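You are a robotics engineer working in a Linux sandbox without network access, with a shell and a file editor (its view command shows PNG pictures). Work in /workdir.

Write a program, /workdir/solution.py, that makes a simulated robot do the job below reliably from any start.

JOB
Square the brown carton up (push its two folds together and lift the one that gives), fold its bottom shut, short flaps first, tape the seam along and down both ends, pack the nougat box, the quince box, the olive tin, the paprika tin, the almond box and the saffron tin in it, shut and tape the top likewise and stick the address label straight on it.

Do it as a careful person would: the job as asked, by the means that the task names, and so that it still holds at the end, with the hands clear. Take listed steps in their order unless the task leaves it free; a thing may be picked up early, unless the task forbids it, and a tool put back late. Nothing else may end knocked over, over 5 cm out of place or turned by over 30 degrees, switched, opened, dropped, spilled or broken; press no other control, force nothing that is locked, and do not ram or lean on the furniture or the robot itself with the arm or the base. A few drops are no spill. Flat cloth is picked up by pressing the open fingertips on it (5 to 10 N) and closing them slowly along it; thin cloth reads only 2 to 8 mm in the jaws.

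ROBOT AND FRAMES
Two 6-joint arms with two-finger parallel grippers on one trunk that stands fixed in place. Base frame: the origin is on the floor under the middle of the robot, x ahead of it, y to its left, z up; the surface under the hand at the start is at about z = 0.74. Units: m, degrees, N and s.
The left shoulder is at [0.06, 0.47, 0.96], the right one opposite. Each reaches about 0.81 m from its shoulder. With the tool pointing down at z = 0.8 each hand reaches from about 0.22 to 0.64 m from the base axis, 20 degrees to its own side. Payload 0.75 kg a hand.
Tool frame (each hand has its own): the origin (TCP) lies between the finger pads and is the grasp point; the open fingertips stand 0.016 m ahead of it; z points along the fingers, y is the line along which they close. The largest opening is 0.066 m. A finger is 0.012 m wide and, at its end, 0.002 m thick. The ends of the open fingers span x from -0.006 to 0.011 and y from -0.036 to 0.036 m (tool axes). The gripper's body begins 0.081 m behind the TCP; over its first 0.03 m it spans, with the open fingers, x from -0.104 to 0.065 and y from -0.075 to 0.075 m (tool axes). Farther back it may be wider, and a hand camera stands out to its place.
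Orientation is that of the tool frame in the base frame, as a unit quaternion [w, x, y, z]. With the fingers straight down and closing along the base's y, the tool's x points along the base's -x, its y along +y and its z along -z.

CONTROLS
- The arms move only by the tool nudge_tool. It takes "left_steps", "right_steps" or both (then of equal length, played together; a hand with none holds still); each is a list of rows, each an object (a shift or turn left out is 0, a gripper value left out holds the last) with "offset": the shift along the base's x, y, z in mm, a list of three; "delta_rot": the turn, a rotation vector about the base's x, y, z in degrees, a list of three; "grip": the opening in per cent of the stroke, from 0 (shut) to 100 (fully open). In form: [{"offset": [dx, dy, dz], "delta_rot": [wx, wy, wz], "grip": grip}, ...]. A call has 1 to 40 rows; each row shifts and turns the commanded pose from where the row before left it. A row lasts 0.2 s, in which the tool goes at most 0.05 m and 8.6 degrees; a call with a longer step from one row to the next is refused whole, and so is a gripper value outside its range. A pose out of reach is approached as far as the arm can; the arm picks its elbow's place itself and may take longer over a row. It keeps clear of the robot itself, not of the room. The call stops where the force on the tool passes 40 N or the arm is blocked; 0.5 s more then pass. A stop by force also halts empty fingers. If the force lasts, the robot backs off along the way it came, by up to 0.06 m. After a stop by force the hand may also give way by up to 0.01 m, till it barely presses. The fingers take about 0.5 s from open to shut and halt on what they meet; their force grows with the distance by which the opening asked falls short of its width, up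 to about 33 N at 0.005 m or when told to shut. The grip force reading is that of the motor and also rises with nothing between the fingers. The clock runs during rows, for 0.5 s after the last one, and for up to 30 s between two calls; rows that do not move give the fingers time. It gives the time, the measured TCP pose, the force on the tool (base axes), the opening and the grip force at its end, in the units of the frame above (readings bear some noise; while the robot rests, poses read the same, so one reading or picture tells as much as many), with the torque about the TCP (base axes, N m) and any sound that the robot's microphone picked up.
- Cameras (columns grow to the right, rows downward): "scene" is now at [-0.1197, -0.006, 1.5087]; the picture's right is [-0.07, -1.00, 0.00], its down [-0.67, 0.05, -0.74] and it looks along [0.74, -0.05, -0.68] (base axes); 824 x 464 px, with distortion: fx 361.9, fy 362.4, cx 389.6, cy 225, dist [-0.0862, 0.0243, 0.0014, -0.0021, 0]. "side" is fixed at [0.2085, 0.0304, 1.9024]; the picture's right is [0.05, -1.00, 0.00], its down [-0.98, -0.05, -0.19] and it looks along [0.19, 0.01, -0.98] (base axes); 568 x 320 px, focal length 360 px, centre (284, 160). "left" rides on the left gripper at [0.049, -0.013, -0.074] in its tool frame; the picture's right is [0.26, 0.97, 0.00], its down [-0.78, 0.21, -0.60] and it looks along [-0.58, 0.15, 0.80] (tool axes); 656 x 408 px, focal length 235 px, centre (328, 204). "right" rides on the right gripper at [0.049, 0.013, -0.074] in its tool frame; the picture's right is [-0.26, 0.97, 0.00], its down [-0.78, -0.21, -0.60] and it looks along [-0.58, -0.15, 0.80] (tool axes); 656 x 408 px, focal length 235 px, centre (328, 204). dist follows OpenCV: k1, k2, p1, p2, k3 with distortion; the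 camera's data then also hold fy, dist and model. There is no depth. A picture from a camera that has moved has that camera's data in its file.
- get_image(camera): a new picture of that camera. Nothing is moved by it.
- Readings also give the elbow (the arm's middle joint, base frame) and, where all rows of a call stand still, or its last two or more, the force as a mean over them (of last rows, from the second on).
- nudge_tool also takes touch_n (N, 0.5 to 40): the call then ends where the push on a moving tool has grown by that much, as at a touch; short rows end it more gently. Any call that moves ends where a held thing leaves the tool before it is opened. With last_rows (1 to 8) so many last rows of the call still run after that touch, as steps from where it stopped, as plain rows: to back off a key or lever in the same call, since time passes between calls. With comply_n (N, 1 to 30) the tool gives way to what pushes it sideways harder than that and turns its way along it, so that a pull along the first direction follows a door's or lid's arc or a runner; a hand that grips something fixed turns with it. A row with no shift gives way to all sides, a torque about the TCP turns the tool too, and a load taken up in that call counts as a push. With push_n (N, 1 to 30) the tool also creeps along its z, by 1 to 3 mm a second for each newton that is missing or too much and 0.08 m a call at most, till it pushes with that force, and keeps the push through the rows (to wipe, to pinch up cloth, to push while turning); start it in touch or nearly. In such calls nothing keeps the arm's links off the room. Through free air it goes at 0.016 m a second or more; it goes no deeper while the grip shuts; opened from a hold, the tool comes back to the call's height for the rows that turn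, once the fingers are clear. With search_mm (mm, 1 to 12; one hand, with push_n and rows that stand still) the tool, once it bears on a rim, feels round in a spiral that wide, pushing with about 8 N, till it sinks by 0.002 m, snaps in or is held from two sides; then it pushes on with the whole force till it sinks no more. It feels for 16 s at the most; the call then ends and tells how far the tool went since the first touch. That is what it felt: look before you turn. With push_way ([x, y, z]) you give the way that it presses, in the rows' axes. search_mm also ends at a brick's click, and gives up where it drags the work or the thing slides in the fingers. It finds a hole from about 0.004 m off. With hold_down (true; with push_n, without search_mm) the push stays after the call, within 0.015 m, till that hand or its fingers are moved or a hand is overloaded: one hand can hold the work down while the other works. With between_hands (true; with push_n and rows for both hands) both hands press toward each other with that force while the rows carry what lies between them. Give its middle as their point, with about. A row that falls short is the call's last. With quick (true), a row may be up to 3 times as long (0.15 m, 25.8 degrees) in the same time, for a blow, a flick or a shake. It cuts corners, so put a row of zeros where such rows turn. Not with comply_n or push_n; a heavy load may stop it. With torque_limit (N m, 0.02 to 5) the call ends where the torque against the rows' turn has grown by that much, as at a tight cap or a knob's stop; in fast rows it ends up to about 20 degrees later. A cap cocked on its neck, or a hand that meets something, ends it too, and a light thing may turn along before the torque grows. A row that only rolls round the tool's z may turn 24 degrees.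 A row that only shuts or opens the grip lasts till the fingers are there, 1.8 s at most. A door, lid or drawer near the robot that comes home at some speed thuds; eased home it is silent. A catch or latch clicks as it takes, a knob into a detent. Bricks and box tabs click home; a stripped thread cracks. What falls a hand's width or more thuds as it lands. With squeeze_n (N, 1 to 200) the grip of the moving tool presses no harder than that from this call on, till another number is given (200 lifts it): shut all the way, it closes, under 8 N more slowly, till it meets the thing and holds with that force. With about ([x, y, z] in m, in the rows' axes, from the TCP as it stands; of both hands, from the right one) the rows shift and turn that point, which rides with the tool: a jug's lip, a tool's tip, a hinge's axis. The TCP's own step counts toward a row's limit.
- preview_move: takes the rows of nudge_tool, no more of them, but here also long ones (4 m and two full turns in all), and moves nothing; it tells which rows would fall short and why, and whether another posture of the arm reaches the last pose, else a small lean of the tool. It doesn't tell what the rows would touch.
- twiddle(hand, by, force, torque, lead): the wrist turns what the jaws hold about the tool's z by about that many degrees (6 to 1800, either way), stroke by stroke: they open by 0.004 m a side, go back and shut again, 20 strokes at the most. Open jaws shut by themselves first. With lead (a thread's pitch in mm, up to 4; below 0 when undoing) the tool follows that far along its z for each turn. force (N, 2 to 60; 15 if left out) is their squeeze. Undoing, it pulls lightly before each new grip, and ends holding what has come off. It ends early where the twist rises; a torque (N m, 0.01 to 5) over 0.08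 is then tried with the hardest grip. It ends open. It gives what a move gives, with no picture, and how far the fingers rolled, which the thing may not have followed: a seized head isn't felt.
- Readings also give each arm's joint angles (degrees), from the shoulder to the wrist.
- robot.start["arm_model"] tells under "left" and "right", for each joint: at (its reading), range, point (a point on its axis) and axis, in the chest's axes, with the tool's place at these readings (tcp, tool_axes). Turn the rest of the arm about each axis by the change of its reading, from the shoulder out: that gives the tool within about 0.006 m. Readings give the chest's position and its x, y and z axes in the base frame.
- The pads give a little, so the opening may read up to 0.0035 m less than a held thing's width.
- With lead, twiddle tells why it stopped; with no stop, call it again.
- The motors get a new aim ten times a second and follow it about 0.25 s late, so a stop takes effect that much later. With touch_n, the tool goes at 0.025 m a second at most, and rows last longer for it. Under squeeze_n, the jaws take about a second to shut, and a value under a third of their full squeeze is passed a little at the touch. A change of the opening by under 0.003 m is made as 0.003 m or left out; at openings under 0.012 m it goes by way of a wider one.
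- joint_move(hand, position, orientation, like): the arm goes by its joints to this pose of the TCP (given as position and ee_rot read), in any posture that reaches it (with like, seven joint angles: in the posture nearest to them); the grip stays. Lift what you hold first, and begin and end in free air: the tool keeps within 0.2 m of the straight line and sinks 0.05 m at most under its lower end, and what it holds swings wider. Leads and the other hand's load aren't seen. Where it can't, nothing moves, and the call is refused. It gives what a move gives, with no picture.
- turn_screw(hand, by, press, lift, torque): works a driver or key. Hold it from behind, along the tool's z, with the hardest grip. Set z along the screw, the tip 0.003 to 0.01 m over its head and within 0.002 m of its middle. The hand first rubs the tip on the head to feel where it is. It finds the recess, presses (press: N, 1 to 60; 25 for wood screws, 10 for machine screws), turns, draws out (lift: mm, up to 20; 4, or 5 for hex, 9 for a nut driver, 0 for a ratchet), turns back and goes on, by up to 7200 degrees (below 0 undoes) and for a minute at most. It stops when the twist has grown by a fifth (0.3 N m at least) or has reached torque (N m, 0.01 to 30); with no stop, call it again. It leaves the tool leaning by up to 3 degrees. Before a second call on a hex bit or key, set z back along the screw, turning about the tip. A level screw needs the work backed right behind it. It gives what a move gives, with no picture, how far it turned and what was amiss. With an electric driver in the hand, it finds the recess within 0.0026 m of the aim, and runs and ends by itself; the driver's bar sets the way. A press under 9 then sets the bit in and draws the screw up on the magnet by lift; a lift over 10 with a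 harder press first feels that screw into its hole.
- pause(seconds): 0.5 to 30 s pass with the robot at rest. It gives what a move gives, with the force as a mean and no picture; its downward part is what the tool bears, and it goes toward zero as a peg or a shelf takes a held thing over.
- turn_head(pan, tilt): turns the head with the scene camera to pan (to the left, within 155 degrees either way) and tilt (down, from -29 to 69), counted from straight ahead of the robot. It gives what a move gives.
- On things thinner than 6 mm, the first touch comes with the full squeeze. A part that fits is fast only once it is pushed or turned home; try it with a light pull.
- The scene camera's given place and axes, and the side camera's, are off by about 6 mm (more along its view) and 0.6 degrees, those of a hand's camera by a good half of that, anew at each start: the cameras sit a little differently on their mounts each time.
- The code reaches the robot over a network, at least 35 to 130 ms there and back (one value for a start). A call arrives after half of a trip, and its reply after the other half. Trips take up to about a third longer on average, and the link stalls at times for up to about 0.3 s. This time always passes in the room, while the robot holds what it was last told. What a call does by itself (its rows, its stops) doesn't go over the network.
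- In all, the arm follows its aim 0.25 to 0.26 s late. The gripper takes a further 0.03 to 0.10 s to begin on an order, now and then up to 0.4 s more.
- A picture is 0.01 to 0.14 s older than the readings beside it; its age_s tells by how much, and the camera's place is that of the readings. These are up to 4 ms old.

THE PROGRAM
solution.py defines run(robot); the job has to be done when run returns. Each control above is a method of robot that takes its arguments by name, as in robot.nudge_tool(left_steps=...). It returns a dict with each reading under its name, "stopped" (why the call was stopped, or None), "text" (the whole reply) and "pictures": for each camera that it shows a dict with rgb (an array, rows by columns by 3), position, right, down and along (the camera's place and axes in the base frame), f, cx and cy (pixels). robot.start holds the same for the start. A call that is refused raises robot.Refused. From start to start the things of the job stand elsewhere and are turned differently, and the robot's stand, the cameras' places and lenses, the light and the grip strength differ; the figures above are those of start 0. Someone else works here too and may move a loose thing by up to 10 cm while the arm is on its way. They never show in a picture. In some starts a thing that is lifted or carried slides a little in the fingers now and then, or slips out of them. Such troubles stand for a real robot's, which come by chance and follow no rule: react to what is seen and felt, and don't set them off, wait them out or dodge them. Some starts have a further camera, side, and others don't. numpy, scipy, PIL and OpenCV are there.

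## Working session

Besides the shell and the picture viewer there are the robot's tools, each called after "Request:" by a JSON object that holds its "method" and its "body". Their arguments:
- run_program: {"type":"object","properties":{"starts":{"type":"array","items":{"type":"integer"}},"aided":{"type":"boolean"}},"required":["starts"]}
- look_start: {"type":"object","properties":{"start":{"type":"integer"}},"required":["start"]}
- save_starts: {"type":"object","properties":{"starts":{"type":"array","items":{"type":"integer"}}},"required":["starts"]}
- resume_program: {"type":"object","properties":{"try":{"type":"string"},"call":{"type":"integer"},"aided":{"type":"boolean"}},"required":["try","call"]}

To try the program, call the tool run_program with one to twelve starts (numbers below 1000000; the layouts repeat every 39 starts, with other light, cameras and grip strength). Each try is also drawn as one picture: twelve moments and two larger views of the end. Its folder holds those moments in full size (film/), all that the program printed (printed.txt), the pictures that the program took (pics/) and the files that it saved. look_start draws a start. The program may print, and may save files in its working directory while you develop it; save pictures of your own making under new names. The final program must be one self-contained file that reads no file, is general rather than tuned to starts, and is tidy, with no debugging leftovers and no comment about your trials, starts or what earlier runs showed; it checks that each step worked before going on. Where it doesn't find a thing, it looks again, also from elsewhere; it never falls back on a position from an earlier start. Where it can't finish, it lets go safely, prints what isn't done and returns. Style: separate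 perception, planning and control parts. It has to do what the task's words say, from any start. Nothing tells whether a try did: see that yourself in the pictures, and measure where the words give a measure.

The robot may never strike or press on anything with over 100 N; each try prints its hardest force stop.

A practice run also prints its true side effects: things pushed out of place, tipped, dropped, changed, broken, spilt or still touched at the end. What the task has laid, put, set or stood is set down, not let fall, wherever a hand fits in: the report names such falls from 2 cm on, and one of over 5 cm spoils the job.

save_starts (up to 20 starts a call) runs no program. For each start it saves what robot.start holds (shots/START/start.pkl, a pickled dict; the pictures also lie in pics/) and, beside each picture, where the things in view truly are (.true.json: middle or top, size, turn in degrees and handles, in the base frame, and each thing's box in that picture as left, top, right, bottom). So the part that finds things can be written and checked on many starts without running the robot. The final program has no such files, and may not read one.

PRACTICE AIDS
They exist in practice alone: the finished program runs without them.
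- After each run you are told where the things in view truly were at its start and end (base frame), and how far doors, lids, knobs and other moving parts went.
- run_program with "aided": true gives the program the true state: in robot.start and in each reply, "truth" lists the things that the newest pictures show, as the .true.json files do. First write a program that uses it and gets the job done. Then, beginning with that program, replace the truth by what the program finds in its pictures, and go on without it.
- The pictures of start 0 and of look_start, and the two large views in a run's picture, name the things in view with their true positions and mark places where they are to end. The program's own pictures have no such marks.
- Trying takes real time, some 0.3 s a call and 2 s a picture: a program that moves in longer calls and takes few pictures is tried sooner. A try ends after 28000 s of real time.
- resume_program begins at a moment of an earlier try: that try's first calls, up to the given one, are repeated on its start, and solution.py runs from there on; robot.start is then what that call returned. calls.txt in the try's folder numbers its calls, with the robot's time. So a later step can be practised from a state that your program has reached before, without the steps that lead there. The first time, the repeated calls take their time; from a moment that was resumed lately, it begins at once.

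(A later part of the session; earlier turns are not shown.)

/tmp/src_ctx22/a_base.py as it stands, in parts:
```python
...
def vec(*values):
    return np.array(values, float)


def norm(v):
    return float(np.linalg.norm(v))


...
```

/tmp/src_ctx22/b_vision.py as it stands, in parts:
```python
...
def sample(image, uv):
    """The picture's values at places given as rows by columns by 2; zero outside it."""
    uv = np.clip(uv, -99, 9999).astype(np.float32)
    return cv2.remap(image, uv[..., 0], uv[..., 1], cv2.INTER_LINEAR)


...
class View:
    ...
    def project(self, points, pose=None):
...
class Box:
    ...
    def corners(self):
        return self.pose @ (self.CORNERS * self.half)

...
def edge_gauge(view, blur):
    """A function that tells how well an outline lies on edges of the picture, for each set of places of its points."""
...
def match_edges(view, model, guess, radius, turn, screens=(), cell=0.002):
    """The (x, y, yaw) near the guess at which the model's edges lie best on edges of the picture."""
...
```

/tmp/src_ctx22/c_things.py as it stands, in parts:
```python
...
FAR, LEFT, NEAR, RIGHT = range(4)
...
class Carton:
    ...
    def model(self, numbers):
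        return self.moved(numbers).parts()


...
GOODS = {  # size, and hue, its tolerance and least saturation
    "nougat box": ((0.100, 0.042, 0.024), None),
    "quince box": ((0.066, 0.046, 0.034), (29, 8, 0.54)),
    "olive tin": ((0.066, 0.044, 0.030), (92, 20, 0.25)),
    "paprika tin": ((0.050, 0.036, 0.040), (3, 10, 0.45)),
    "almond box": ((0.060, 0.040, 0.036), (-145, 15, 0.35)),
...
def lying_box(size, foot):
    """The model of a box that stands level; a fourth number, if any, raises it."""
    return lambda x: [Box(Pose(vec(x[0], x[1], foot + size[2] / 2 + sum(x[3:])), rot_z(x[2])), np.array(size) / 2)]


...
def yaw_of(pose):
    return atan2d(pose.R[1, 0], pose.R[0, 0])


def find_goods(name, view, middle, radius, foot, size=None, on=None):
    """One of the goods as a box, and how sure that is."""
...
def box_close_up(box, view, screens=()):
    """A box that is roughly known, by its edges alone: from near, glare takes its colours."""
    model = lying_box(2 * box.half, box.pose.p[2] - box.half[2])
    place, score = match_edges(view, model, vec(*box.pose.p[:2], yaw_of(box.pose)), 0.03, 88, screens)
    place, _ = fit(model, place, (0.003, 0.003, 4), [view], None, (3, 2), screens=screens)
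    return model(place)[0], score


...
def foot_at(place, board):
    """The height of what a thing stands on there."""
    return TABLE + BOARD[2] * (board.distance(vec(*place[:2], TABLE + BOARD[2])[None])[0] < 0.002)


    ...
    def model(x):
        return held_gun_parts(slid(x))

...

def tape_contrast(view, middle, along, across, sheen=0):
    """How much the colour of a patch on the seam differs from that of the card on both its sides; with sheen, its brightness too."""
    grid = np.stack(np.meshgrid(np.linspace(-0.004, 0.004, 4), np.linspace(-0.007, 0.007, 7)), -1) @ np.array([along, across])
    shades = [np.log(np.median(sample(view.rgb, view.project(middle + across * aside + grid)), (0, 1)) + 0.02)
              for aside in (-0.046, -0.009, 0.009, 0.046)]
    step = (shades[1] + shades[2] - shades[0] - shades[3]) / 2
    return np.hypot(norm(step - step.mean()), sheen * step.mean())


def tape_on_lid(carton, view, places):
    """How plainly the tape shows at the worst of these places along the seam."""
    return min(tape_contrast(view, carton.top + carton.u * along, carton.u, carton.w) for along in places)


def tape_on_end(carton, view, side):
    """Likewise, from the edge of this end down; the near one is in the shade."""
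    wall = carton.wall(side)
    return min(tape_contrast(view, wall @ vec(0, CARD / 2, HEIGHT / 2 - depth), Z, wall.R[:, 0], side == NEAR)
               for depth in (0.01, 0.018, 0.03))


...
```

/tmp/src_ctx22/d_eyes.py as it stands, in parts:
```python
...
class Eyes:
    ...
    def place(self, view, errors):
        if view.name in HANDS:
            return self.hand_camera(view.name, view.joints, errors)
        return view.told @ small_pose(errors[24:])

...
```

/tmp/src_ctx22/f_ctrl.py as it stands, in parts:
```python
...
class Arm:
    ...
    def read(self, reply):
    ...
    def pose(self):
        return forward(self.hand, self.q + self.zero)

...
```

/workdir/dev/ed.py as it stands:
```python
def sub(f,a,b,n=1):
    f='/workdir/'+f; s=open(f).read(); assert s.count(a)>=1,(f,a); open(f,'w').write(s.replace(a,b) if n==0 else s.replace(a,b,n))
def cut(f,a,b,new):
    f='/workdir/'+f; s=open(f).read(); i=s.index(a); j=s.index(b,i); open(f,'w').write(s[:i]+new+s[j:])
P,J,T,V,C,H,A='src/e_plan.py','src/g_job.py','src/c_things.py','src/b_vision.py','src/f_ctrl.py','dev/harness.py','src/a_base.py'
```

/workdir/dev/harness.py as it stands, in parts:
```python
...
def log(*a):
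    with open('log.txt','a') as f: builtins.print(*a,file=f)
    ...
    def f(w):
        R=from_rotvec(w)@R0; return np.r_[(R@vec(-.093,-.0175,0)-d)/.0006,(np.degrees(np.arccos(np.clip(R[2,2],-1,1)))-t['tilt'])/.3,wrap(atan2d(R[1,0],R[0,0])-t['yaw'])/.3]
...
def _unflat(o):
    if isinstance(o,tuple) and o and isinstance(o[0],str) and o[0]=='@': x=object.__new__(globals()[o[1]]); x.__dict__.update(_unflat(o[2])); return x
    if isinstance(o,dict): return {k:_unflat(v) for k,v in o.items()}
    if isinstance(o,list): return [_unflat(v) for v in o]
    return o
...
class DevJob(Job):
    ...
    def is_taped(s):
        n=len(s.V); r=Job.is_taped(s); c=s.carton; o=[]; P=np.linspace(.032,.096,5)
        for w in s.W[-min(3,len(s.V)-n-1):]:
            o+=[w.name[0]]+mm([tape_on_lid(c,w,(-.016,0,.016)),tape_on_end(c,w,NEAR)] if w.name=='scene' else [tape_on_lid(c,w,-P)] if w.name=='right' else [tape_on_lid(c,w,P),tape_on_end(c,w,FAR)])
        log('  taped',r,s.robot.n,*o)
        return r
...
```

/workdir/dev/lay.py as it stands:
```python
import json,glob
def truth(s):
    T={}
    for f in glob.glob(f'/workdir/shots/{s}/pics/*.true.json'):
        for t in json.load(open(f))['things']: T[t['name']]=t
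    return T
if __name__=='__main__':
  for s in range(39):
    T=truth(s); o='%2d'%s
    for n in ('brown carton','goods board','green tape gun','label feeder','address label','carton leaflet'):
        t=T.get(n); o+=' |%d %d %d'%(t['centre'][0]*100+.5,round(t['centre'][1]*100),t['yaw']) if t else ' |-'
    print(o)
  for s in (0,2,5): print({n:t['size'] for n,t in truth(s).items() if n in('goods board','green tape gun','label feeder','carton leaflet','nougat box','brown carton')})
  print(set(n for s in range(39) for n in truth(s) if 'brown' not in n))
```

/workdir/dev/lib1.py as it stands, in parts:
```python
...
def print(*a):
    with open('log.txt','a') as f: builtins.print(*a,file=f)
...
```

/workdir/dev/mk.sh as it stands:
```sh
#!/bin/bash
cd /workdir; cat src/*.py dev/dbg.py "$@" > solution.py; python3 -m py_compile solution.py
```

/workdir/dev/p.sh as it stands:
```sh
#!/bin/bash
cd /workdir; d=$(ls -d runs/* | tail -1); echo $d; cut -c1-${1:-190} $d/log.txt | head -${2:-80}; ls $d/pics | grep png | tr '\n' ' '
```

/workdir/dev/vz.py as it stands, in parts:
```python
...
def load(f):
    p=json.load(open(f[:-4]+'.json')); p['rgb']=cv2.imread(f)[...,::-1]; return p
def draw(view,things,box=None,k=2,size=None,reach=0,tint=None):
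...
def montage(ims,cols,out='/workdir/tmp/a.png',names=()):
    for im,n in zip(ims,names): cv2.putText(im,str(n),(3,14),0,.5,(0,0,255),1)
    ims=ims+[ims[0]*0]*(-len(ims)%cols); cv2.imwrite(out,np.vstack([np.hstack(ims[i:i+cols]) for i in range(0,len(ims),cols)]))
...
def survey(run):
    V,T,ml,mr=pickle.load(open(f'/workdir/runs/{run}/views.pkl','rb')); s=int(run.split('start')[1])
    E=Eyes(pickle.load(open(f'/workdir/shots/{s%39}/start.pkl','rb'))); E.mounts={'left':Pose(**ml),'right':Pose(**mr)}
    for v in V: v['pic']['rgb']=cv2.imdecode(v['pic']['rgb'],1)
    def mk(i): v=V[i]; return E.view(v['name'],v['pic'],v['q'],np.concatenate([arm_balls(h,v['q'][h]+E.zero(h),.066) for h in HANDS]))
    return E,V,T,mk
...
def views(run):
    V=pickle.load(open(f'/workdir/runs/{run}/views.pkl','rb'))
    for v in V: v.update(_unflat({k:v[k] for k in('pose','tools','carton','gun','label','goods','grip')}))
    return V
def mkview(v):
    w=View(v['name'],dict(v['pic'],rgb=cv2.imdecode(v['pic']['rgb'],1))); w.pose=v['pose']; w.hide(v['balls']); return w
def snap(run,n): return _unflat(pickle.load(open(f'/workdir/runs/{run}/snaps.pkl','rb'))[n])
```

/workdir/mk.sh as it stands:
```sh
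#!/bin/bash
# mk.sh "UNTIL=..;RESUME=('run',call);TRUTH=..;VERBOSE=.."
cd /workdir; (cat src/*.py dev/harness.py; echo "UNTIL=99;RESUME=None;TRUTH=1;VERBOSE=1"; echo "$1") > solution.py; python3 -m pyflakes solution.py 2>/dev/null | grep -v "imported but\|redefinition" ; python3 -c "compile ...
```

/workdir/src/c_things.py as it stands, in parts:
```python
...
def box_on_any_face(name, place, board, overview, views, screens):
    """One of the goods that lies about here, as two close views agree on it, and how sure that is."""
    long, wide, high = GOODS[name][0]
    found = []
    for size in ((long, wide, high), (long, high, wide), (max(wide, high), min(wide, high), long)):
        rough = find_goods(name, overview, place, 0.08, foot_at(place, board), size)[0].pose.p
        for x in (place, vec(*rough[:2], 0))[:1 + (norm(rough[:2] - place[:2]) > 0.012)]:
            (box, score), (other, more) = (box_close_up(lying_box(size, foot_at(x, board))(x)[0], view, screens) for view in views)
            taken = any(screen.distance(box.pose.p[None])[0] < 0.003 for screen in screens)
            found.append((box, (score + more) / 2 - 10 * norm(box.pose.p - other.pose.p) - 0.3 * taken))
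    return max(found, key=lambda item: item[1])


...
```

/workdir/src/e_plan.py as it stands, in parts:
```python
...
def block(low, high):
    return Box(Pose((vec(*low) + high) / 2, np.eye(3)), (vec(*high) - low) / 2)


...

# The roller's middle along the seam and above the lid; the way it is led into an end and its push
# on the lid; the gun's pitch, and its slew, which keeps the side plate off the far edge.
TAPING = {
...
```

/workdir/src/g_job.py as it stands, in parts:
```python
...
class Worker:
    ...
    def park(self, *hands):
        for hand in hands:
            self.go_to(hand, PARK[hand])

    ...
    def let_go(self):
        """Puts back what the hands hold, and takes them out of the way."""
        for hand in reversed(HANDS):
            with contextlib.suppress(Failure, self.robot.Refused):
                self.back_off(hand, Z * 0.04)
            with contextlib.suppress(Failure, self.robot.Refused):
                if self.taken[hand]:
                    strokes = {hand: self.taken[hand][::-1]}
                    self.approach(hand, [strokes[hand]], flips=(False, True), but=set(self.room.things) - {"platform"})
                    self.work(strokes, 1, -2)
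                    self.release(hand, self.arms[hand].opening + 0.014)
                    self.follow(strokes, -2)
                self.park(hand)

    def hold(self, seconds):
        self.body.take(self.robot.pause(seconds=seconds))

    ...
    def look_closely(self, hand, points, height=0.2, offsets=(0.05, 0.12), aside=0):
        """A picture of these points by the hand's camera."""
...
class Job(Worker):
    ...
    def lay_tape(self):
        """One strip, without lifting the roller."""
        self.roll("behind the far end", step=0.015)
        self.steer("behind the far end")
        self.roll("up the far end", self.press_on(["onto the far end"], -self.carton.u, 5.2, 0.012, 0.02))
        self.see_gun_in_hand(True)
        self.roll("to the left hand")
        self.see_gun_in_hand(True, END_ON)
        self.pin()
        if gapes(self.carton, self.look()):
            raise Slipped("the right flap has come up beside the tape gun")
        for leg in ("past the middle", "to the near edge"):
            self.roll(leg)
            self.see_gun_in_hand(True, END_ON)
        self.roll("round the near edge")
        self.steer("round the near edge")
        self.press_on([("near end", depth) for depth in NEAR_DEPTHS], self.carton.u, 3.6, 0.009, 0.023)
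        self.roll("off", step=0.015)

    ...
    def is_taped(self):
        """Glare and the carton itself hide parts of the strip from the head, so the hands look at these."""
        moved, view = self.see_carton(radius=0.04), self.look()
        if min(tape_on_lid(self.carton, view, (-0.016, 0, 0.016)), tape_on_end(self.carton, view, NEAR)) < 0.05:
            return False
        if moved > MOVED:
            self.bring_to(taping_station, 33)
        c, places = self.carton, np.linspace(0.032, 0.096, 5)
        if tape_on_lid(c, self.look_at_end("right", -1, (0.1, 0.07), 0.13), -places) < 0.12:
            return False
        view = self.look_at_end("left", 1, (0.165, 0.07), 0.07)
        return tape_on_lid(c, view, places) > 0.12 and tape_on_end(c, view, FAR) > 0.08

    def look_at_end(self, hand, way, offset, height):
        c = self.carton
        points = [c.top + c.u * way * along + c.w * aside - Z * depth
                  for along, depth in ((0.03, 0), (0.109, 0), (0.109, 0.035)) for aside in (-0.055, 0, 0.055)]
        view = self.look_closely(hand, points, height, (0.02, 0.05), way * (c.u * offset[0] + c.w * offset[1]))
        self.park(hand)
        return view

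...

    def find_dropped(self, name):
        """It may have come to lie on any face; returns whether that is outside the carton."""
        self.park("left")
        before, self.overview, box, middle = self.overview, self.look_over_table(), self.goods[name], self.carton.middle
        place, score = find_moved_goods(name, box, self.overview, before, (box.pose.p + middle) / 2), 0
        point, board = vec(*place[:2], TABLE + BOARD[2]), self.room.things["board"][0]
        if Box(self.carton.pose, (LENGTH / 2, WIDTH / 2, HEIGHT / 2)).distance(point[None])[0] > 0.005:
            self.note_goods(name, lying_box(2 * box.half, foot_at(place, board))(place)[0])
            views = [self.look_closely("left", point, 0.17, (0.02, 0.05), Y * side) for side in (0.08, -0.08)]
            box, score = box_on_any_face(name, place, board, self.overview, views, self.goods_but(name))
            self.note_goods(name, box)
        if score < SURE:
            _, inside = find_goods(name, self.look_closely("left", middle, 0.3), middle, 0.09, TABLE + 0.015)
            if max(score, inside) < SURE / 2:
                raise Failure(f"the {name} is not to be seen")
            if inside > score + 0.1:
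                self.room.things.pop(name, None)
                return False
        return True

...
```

View /workdir/tmp/a.png

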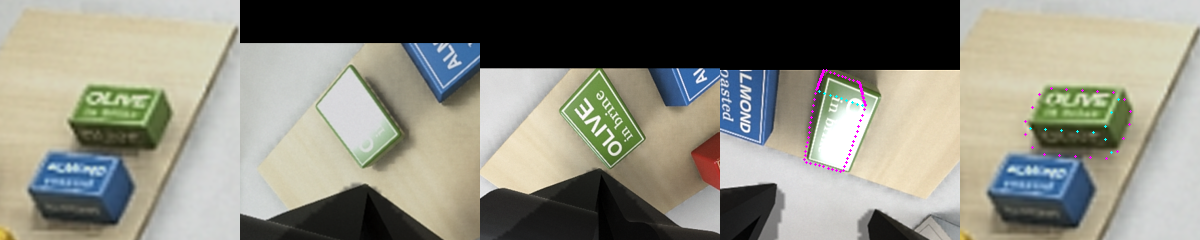

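```bash
cd /workdir && export PYTHONPATH=dev:tmp:$PYTHONPATH OMP_NUM_THREADS=1 && sed -n '/^def viewpoints/,/^def /p' src/e_plan.py; sed -n '/^class View/,/^class /p' src/b_vision.py | head -80; sed -n '/^def match_edges/,/^def /p;/^def edge_gauge/,/^def /p' src/b_vision.py; python3 - <<'E'
from vz import *
ims=[]
for run,name in (('120_start411','left'),('120_start406','left'),('120_start411','right')):
    v=[v for v in views(run) if v['name']==name and 'is_taped' in v['by']][0]; ims.append(draw(mkview(v),[],box=(0,0,656,408),size=(420,261)))
montage(ims,3)
E
```

```text
def viewpoints(hand, mount, points, heights, offsets, gap_at, aside=0):
    """Postures whose hand camera has most of the points in the part of its picture that the fingers leave free."""
    sight, target, found = frame(mount.R @ vec(0, -0.42, 1), x=X), np.mean(points, axis=0), []
    for height, offset, around, roll in itertools.product(heights, offsets, range(0, 360, 60), range(0, 360, 30)):
        eye = target + aside + heading(around + roll / 6) * offset + Z * height
        R = frame(target - eye, x=heading(roll)) @ sight.T
        q = inverse(hand, Pose(eye - R @ mount.p, R))
        if joint_margin(q) > 8 and q[4] > 20 and q[2] > 30 and abs(q[3]) < 100 and abs(q[5]) < 165 and gap_at([q]) > 0.035:
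            x, y, z = ((points - eye) @ R @ mount.R).T
            found.append((((np.abs(x) < 1.25 * z) & (np.abs(y + 0.43 * z) < 0.38 * z)).sum(), q))
    return [q for count, q in found if count == max(count for count, _ in found)]


def shortest_tour(start, postures):
class View:
    """A picture, balanced on the white table, and the place of its camera."""

    def __init__(self, name, picture):
        self.name, self.picture = name, picture
        self.told = Pose(picture["position"], frame(picture["along"], x=np.array(picture["right"], float)))
        self.pose = self.told
        self.joints = None
        self.focal = vec(picture["f"], picture.get("fy", picture["f"]))
        self.centre = vec(picture["cx"], picture["cy"]) - 0.5
        self.distortion = np.array(picture.get("dist", np.zeros(5)), float)
        self.rgb = picture["rgb"].astype(np.float32)
        self.clear = np.ones(self.rgb.shape[:2], np.float32)
        self.rgb /= self.white()
        r, g, b = cv2.split(cv2.GaussianBlur(self.rgb, (0, 0), 0.7))
        self.value = np.maximum(np.maximum(r, g), b)
        self.saturation = (self.value - np.minimum(np.minimum(r, g), b)) / (self.value + 0.03)
        self.hue = atan2d((g - b) * 0.866, r - (g + b) / 2)

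    def white(self):
        table = np.stack(np.meshgrid(np.linspace(0.3, 0.6, 30), np.linspace(-0.6, 0.6, 90), [TABLE]), -1)[:, :, 0]
        for pixels in (sample(self.rgb, self.project(table)).reshape(-1, 3), self.rgb[::4, ::4].reshape(-1, 3)):
            pixels = pixels[pixels.min(1) > np.maximum(0.8 * pixels.max(1), 110)]
            if len(pixels) > 100:
                bluish = pixels[:, 2] / pixels[:, 0]
                pixels = pixels[bluish >= np.percentile(bluish, 30)]
                return np.median(pixels[pixels.min(1) >= np.median(pixels.min(1))], 0)
        return np.float32(215)

    def project(self, points, pose=None):
        local = (pose or self.pose).inverse() @ points
        flat = local[..., :2] / np.maximum(local[..., 2:], 1e-3)
        if self.distortion.any():
            k1, k2, p1, p2, _ = self.distortion
            square = np.minimum((flat ** 2).sum(-1, keepdims=True), 4)
            skew = 2 * (flat @ (p2, p1))[..., None]
            flat = flat * (1 + k1 * square + k2 * square ** 2 + skew) + square * (p2, p1)
        return flat * self.focal + self.centre

    def hide(self, balls):
        """Marks where the robot, given as balls (x, y, z, radius), is in the picture."""
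        height, width = self.clear.shape
        uv = np.stack(np.meshgrid(np.arange(1.5, width, 4), np.arange(1.5, height, 4)), -1)
        flat = cv2.undistortPoints(((uv - self.centre) / self.focal).reshape(-1, 1, 2), np.eye(3), self.distortion)
        rays = np.c_[flat[:, 0], np.ones(len(flat))]
        rays /= np.linalg.norm(rays, axis=1, keepdims=True)
        middles = self.pose.inverse() @ balls[:, :3]
        grazing = (middles ** 2).sum(1) - balls[:, 3] ** 2
        hit = (rays @ middles[grazing > 0].T > np.sqrt(grazing[grazing > 0])).any(1)
        self.clear = cv2.resize(np.float32(~hit).reshape(uv.shape[:2]), (width, height))

    def cover(self, parts):
        """Leaves these parts and their shadows out of account; returns the view."""
        for part in parts:
            corners = Box(part.pose, part.half + 0.01).corners()
            cv2.fillConvexPoly(self.clear, cv2.convexHull(np.int32(self.project(corners))), 0)
        return self

    def tint(self, hue, width, least, most=2.0):
        """How well each pixel has this hue, and a saturation between least and most."""
        return np.float32(ramp(np.abs(wrap(self.hue - hue)), width + 5, width - 1)
                          * ramp(self.saturation, least - 0.05, least + 0.05)
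                          * ramp(self.saturation, most + 0.05, most - 0.05))

    def on_plane(self, image, middle, radius, cell):
        """The picture as seen from above on the level plane through middle: x along rows, y down."""
        steps = np.arange(-round(radius / cell), round(radius / cell) + 1) * cell
        uv = self.project(np.stack(np.meshgrid(steps, steps, [0]), -1)[:, :, 0] + middle)
        return sample(image, uv) * sample(self.clear, uv)


class Box:
def edge_gauge(view, blur):
    """A function that tells how well an outline lies on edges of the picture, for each set of places of its points."""
    soft = np.log(cv2.GaussianBlur(view.rgb, (0, 0), blur) + 0.15)
    slopes = [cv2.Sobel(soft, -1, 1 - k, k) * view.clear[..., None] * blur / 8 for k in (0, 1)]

    def gauge(outline, places):
        uv = view.project(places)
        across, along = (np.linalg.norm(sum(sample(slopes[k], uv) * way[:, k:k + 1] for k in (0, 1)), axis=2)
                         for way in (outline.normal, outline.normal[:, ::-1] * (1, -1)))
        return np.clip((across - along) / 0.1, -0.3, 1).mean(1)
    return gauge


def match_edges(view, model, guess, radius, turn, screens=(), cell=0.002):
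def match_edges(view, model, guess, radius, turn, screens=(), cell=0.002):
    """The (x, y, yaw) near the guess at which the model's edges lie best on edges of the picture."""
    gauge = edge_gauge(view, max(0.6 * cell * view.focal[0] / norm(view.pose.p - model(guess)[0].pose.p), 0.8))
    steps = np.arange(-radius, radius + 1e-6, cell)
    shifts = np.array([(x, y, 0) for x in steps for y in steps])
    best = (-1.0, guess)
    for yaw in guess[2] + np.arange(-turn, turn + 1, 4):
        outline = Outline(model(vec(*guess[:2], yaw)), view, screens=screens)
        if len(outline.uv) > 10:
            scores = gauge(outline, outline.points + shifts[:, None])
            if scores.max() > best[0]:
                best = (scores.max(), vec(*(guess[:2] + shifts[scores.argmax(), :2]), yaw))
    return best[1], best[0]
```

View /workdir/tmp/a.png

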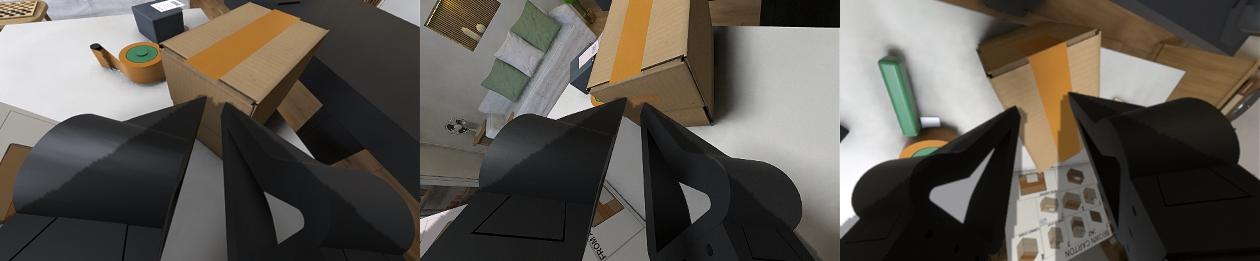

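```bash
cd /workdir && export PYTHONPATH=dev:tmp:$PYTHONPATH OMP_NUM_THREADS=1 && python3 - <<'E'
from ed import *
cut(T,'def tape_contrast','def tape_on_lid','''def tape_contrast(view, middle, along, across, sheen=0):
    """How much the colour of a patch on the seam differs from that of the card beside it; with sheen, its brightness too."""
    grid = np.stack(np.meshgrid(np.linspace(-0.004, 0.004, 4), np.linspace(-0.007, 0.007, 7)), -1) @ np.array([along, across])
    steps, weights = [], []
    for side in (-1, 1):
        patches = [view.project(middle + across * side * aside + grid) for aside in (0.009, 0.046)]
        seam, card = (np.log(np.median(sample(view.rgb, uv), (0, 1)) + 0.02) for uv in patches)
        steps.append(seam - card)
        weights.append(0.01 + all(sample(view.clear, uv).mean() > 0.6 for uv in patches))
    step = np.average(steps, 0, weights)
    return np.hypot(norm(step - step.mean()), sheen * step.mean())


''')
sub(J,'self.look_at_end("right", -1, (0.1, 0.07), 0.13)','self.look_at_end("right", -1, (0.1, 0.07, 0.13), 0.024)')
sub(J,'self.look_at_end("left", 1, (0.165, 0.07), 0.07)','self.look_at_end("left", 1, (0.165, 0.07, 0.09), 0.064)')
cut(J,'    def look_at_end','        self.park(hand)\n        return view\n\n    def pin','''    def look_at_end(self, hand, way, eye, depth):
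        """A picture of one half of the lid, and of its end wall down to this depth."""
        c = self.carton
        points = [c.top + c.u * way * along + c.w * aside - Z * down
                  for along, down in ((0.03, 0), (0.109, depth / 2), (0.109, depth)) for aside in (-0.055, 0, 0.055)]
        view = self.look_closely(hand, points, eye[2], (0.02, 0.05), way * (c.u * eye[0] + c.w * eye[1]))
''')
sub(J,'tape_on_end(c, view, FAR) > 0.08','tape_on_end(c, view, FAR) > 0.1')
sub(J,'5.2, 0.012, 0.02))','5.2, 0.014, 0.018))')
sub(P,'''# The roller's middle along the seam and above the lid; the way it is led into an end and its push
# on the lid; the gun's pitch, and its slew, which keeps the side plate off the far edge.''','''# The roller's middle along the seam and above the lid; the share of the lead by which it is led into an end, which grows up
# the far one as the jaws yield; its push on the lid; the gun's pitch, and its slew, which keeps the side plate off the far edge.''')
sub(J,'''            views = [self.look_closely("left", point, 0.17, (0.02, 0.05), Y * side) for side in (0.08, -0.08)]''',
'''            space = block(point - (0.03, 0.03, 0), point + (0.03, 0.03, 0.06)).corners()
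            views = [self.look_closely("left", space, 0.15, (0.02, 0.05), Y * side) for side in (0.08, -0.08)]''')
E
cat > tmp/d9.py <<'E'
from vz import *
import glob,os
C=[]
for d in sorted(glob.glob('/workdir/runs/1*')):
    run=os.path.basename(d)
    if not os.path.exists(d+'/views.pkl') or not os.path.exists(d+'/log.txt') or 'dropped' not in open(d+'/log.txt').read(): continue
    try: V=views(run)
    except Exception: continue
    L=[l.split() for l in open(d+'/log.txt') if l.startswith('  dropped')]
    S=pickle.load(open(d+'/snaps.pkl','rb')); board=_unflat(S[max(S)])['room'].things['board'][0] if 0 else snap(run,max(S))['room'].things['board'][0]
    for i,v in enumerate(V[:-2]):
        if v['name']=='scene' and 'find_dropped' in v['by'] and all('find_dropped' in V[i+k]['by'] and V[i+k]['name']=='left' for k in (1,2)):
            l=[l for l in L if int(l[1])>=v['n']]
            if not l: continue
            name=' '.join(l[0][2:4]); t=V[i+1]['T'].get(name) or v['T'].get(name)
            if not t: continue
            g=V[i+1]['goods']; place=vec(*g[name].pose.p[:2],yaw_of(g[name].pose)); screens=[b for n,b in g.items() if n!=name]
            ov=mkview(v); W=[mkview(V[i+k]) for k in (1,2)]; long,wide,high=GOODS[name][0]; o=[]; gauge=edge_gauge(ov,1.0)
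            for size in ((long, wide, high), (long, high, wide), (max(wide, high), min(wide, high), long)):
                rb,rs=find_goods(name, ov, place, 0.08, foot_at(place, board), size); rough=rb.pose.p; f=[]
                for x in (place, vec(*rough[:2], 0))[:1 + (norm(rough[:2] - place[:2]) > 0.012)]:
                    (box, score), (other, more) = (box_close_up(lying_box(size, foot_at(x, board))(x)[0], w, screens) for w in W)
                    third=match_edges(ov,lying_box(size,foot_at(x,board)),vec(*box.pose.p[:2],yaw_of(box.pose)),.004,4,screens)[1]
                    f.append(((score+more)/2-10*norm(box.pose.p-other.pose.p),third,rs,norm(box.pose.p-t['centre']-v['off'])))
                o.append(max(f))
            C.append(o); print(run[:3]+run[9:],name[:3],*['%3d/%2d/%2d e%-2d'%(100*a,100*b,100*r,1000*e) for a,b,r,e in o],flush=True)
pickle.dump(C,open('/workdir/tmp/d9.pkl','wb'))
E
timeout 560 python3 tmp/d9.py | tail -42
```

```text
106127 alm  86/87/119 e4   80/80/118 e6   51/37/84 e21
106127 saf  74/73/82 e4   54/49/75 e11  60/33/70 e13
106128 nou  63/48/80 e2   29/14/70 e16  41/10/64 e82
106128 nou  62/54/91 e1   33/30/95 e14  34/ 8/58 e59
106128 qui  36/ 5/70 e34  40/29/130 e16  88/91/130 e2 
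106128 qui  76/90/130 e2   50/32/113 e17  44/20/67 e22
106128 qui  82/81/130 e2   50/33/118 e13  20/23/68 e27
106128 oli  55/65/70 e1   37/38/71 e15  19/34/55 e27
106128 oli  65/84/111 e7   45/37/68 e12  40/34/105 e27
106128 pap  39/18/102 e31  34/19/89 e31  58/23/98 e18
106128 alm  46/25/57 e13  39/39/60 e10  75/73/63 e1 
106128 alm  80/83/70 e2   74/83/87 e2   41/14/70 e25
106128 alm  51/33/63 e16  57/51/62 e51  78/79/60 e2 
106128 alm  81/75/82 e1   73/69/86 e3   47/19/80 e17
106128 saf  22/21/119 e29  51/41/75 e7   68/75/122 e1 
106128 saf  67/55/130 e10  56/33/105 e12  64/50/95 e10
106129 nou  84/70/84 e2   45/49/95 e19  22/-1/68 e81
106129 nou  82/66/80 e2   40/41/80 e12  21/14/64 e62
106129 qui  80/80/44 e1   53/27/44 e12  45/18/27 e29
106129 qui  75/82/33 e1   61/30/32 e8   45/ 0/21 e59
106129 oli  54/64/89 e1   55/41/70 e13  18/29/60 e28
106129 oli  57/67/95 e1   55/38/85 e14  27/26/70 e29
106129 oli  25/16/74 e18  33/66/100 e12  56/71/93 e2 
106129 oli  63/76/80 e0   42/27/70 e15  39/16/64 e25
106129 pap  57/54/124 e5   35/19/100 e14  71/92/119 e3 
106129 alm  89/84/68 e2   72/84/70 e5   39/22/59 e19
106129 alm  86/80/65 e2   77/67/70 e4   52/35/63 e18
106129 saf  66/77/13 e0   43/26/14 e12  53/23/12 e14
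106129 saf  68/71/-4 e1   50/25/-2 e11  47/29/-3 e16
120402 nou  80/81/89 e2   48/36/67 e19  34/11/50 e89
120402 oli  53/53/80 e13  49/32/64 e20  32/25/38 e26
120403 oli  70/88/130 e2   34/19/113 e29  51/19/63 e19
120405 oli  52/89/80 e1   42/27/64 e14  53/13/50 e21
120405 oli  54/86/85 e3   51/28/55 e15  56/17/55 e20
120405 oli  58/90/89 e1   44/24/60 e17  28/ 7/40 e27
120405 oli  57/90/75 e2   59/32/75 e13  42/13/50 e22
120405 oli  52/85/100 e3   52/30/75 e14  55/11/44 e20
120405 oli  50/90/75 e1   48/32/75 e14  61/14/40 e20
120405 oli  58/86/89 e2   46/25/64 e15  24/ 4/44 e27
120408 pap  55/46/120 e7   51/48/98 e7   46/34/110 e12
120408 pap  76/75/130 e6   73/89/130 e0   70/36/93 e12
120409 nou  82/70/122 e1   28/44/87 e20  45/29/62 e50
```

```bash
cd /workdir && export PYTHONPATH=dev:tmp:$PYTHONPATH OMP_NUM_THREADS=1 && python3 - <<'E'
from ed import *
sub(T,'as two close views agree on it','as two close views and the overview agree on it')
sub(T,'''            (box, score), (other, more) = (box_close_up(lying_box(size, foot_at(x, board))(x)[0], view, screens) for view in views)
''','''            model = lying_box(size, foot_at(x, board))
            (box, first), (other, second) = (box_close_up(model(x)[0], view, screens) for view in views)
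            _, third = match_edges(overview, model, vec(*box.pose.p[:2], yaw_of(box.pose)), 0.004, 4, screens)
''')
sub(T,'(score + more) / 2 - 10 *','(first + second + third) / 3 - 10 *')
sub(H,"log('  taped',r,s.robot.n,*o)","w=s.W[-1]; log('  taped',r,s.robot.n,*o)")
E
./mk.sh "UNTIL=11;RESUME=None;TRUTH=0;VERBOSE=0"
```

```text
(no output)
```

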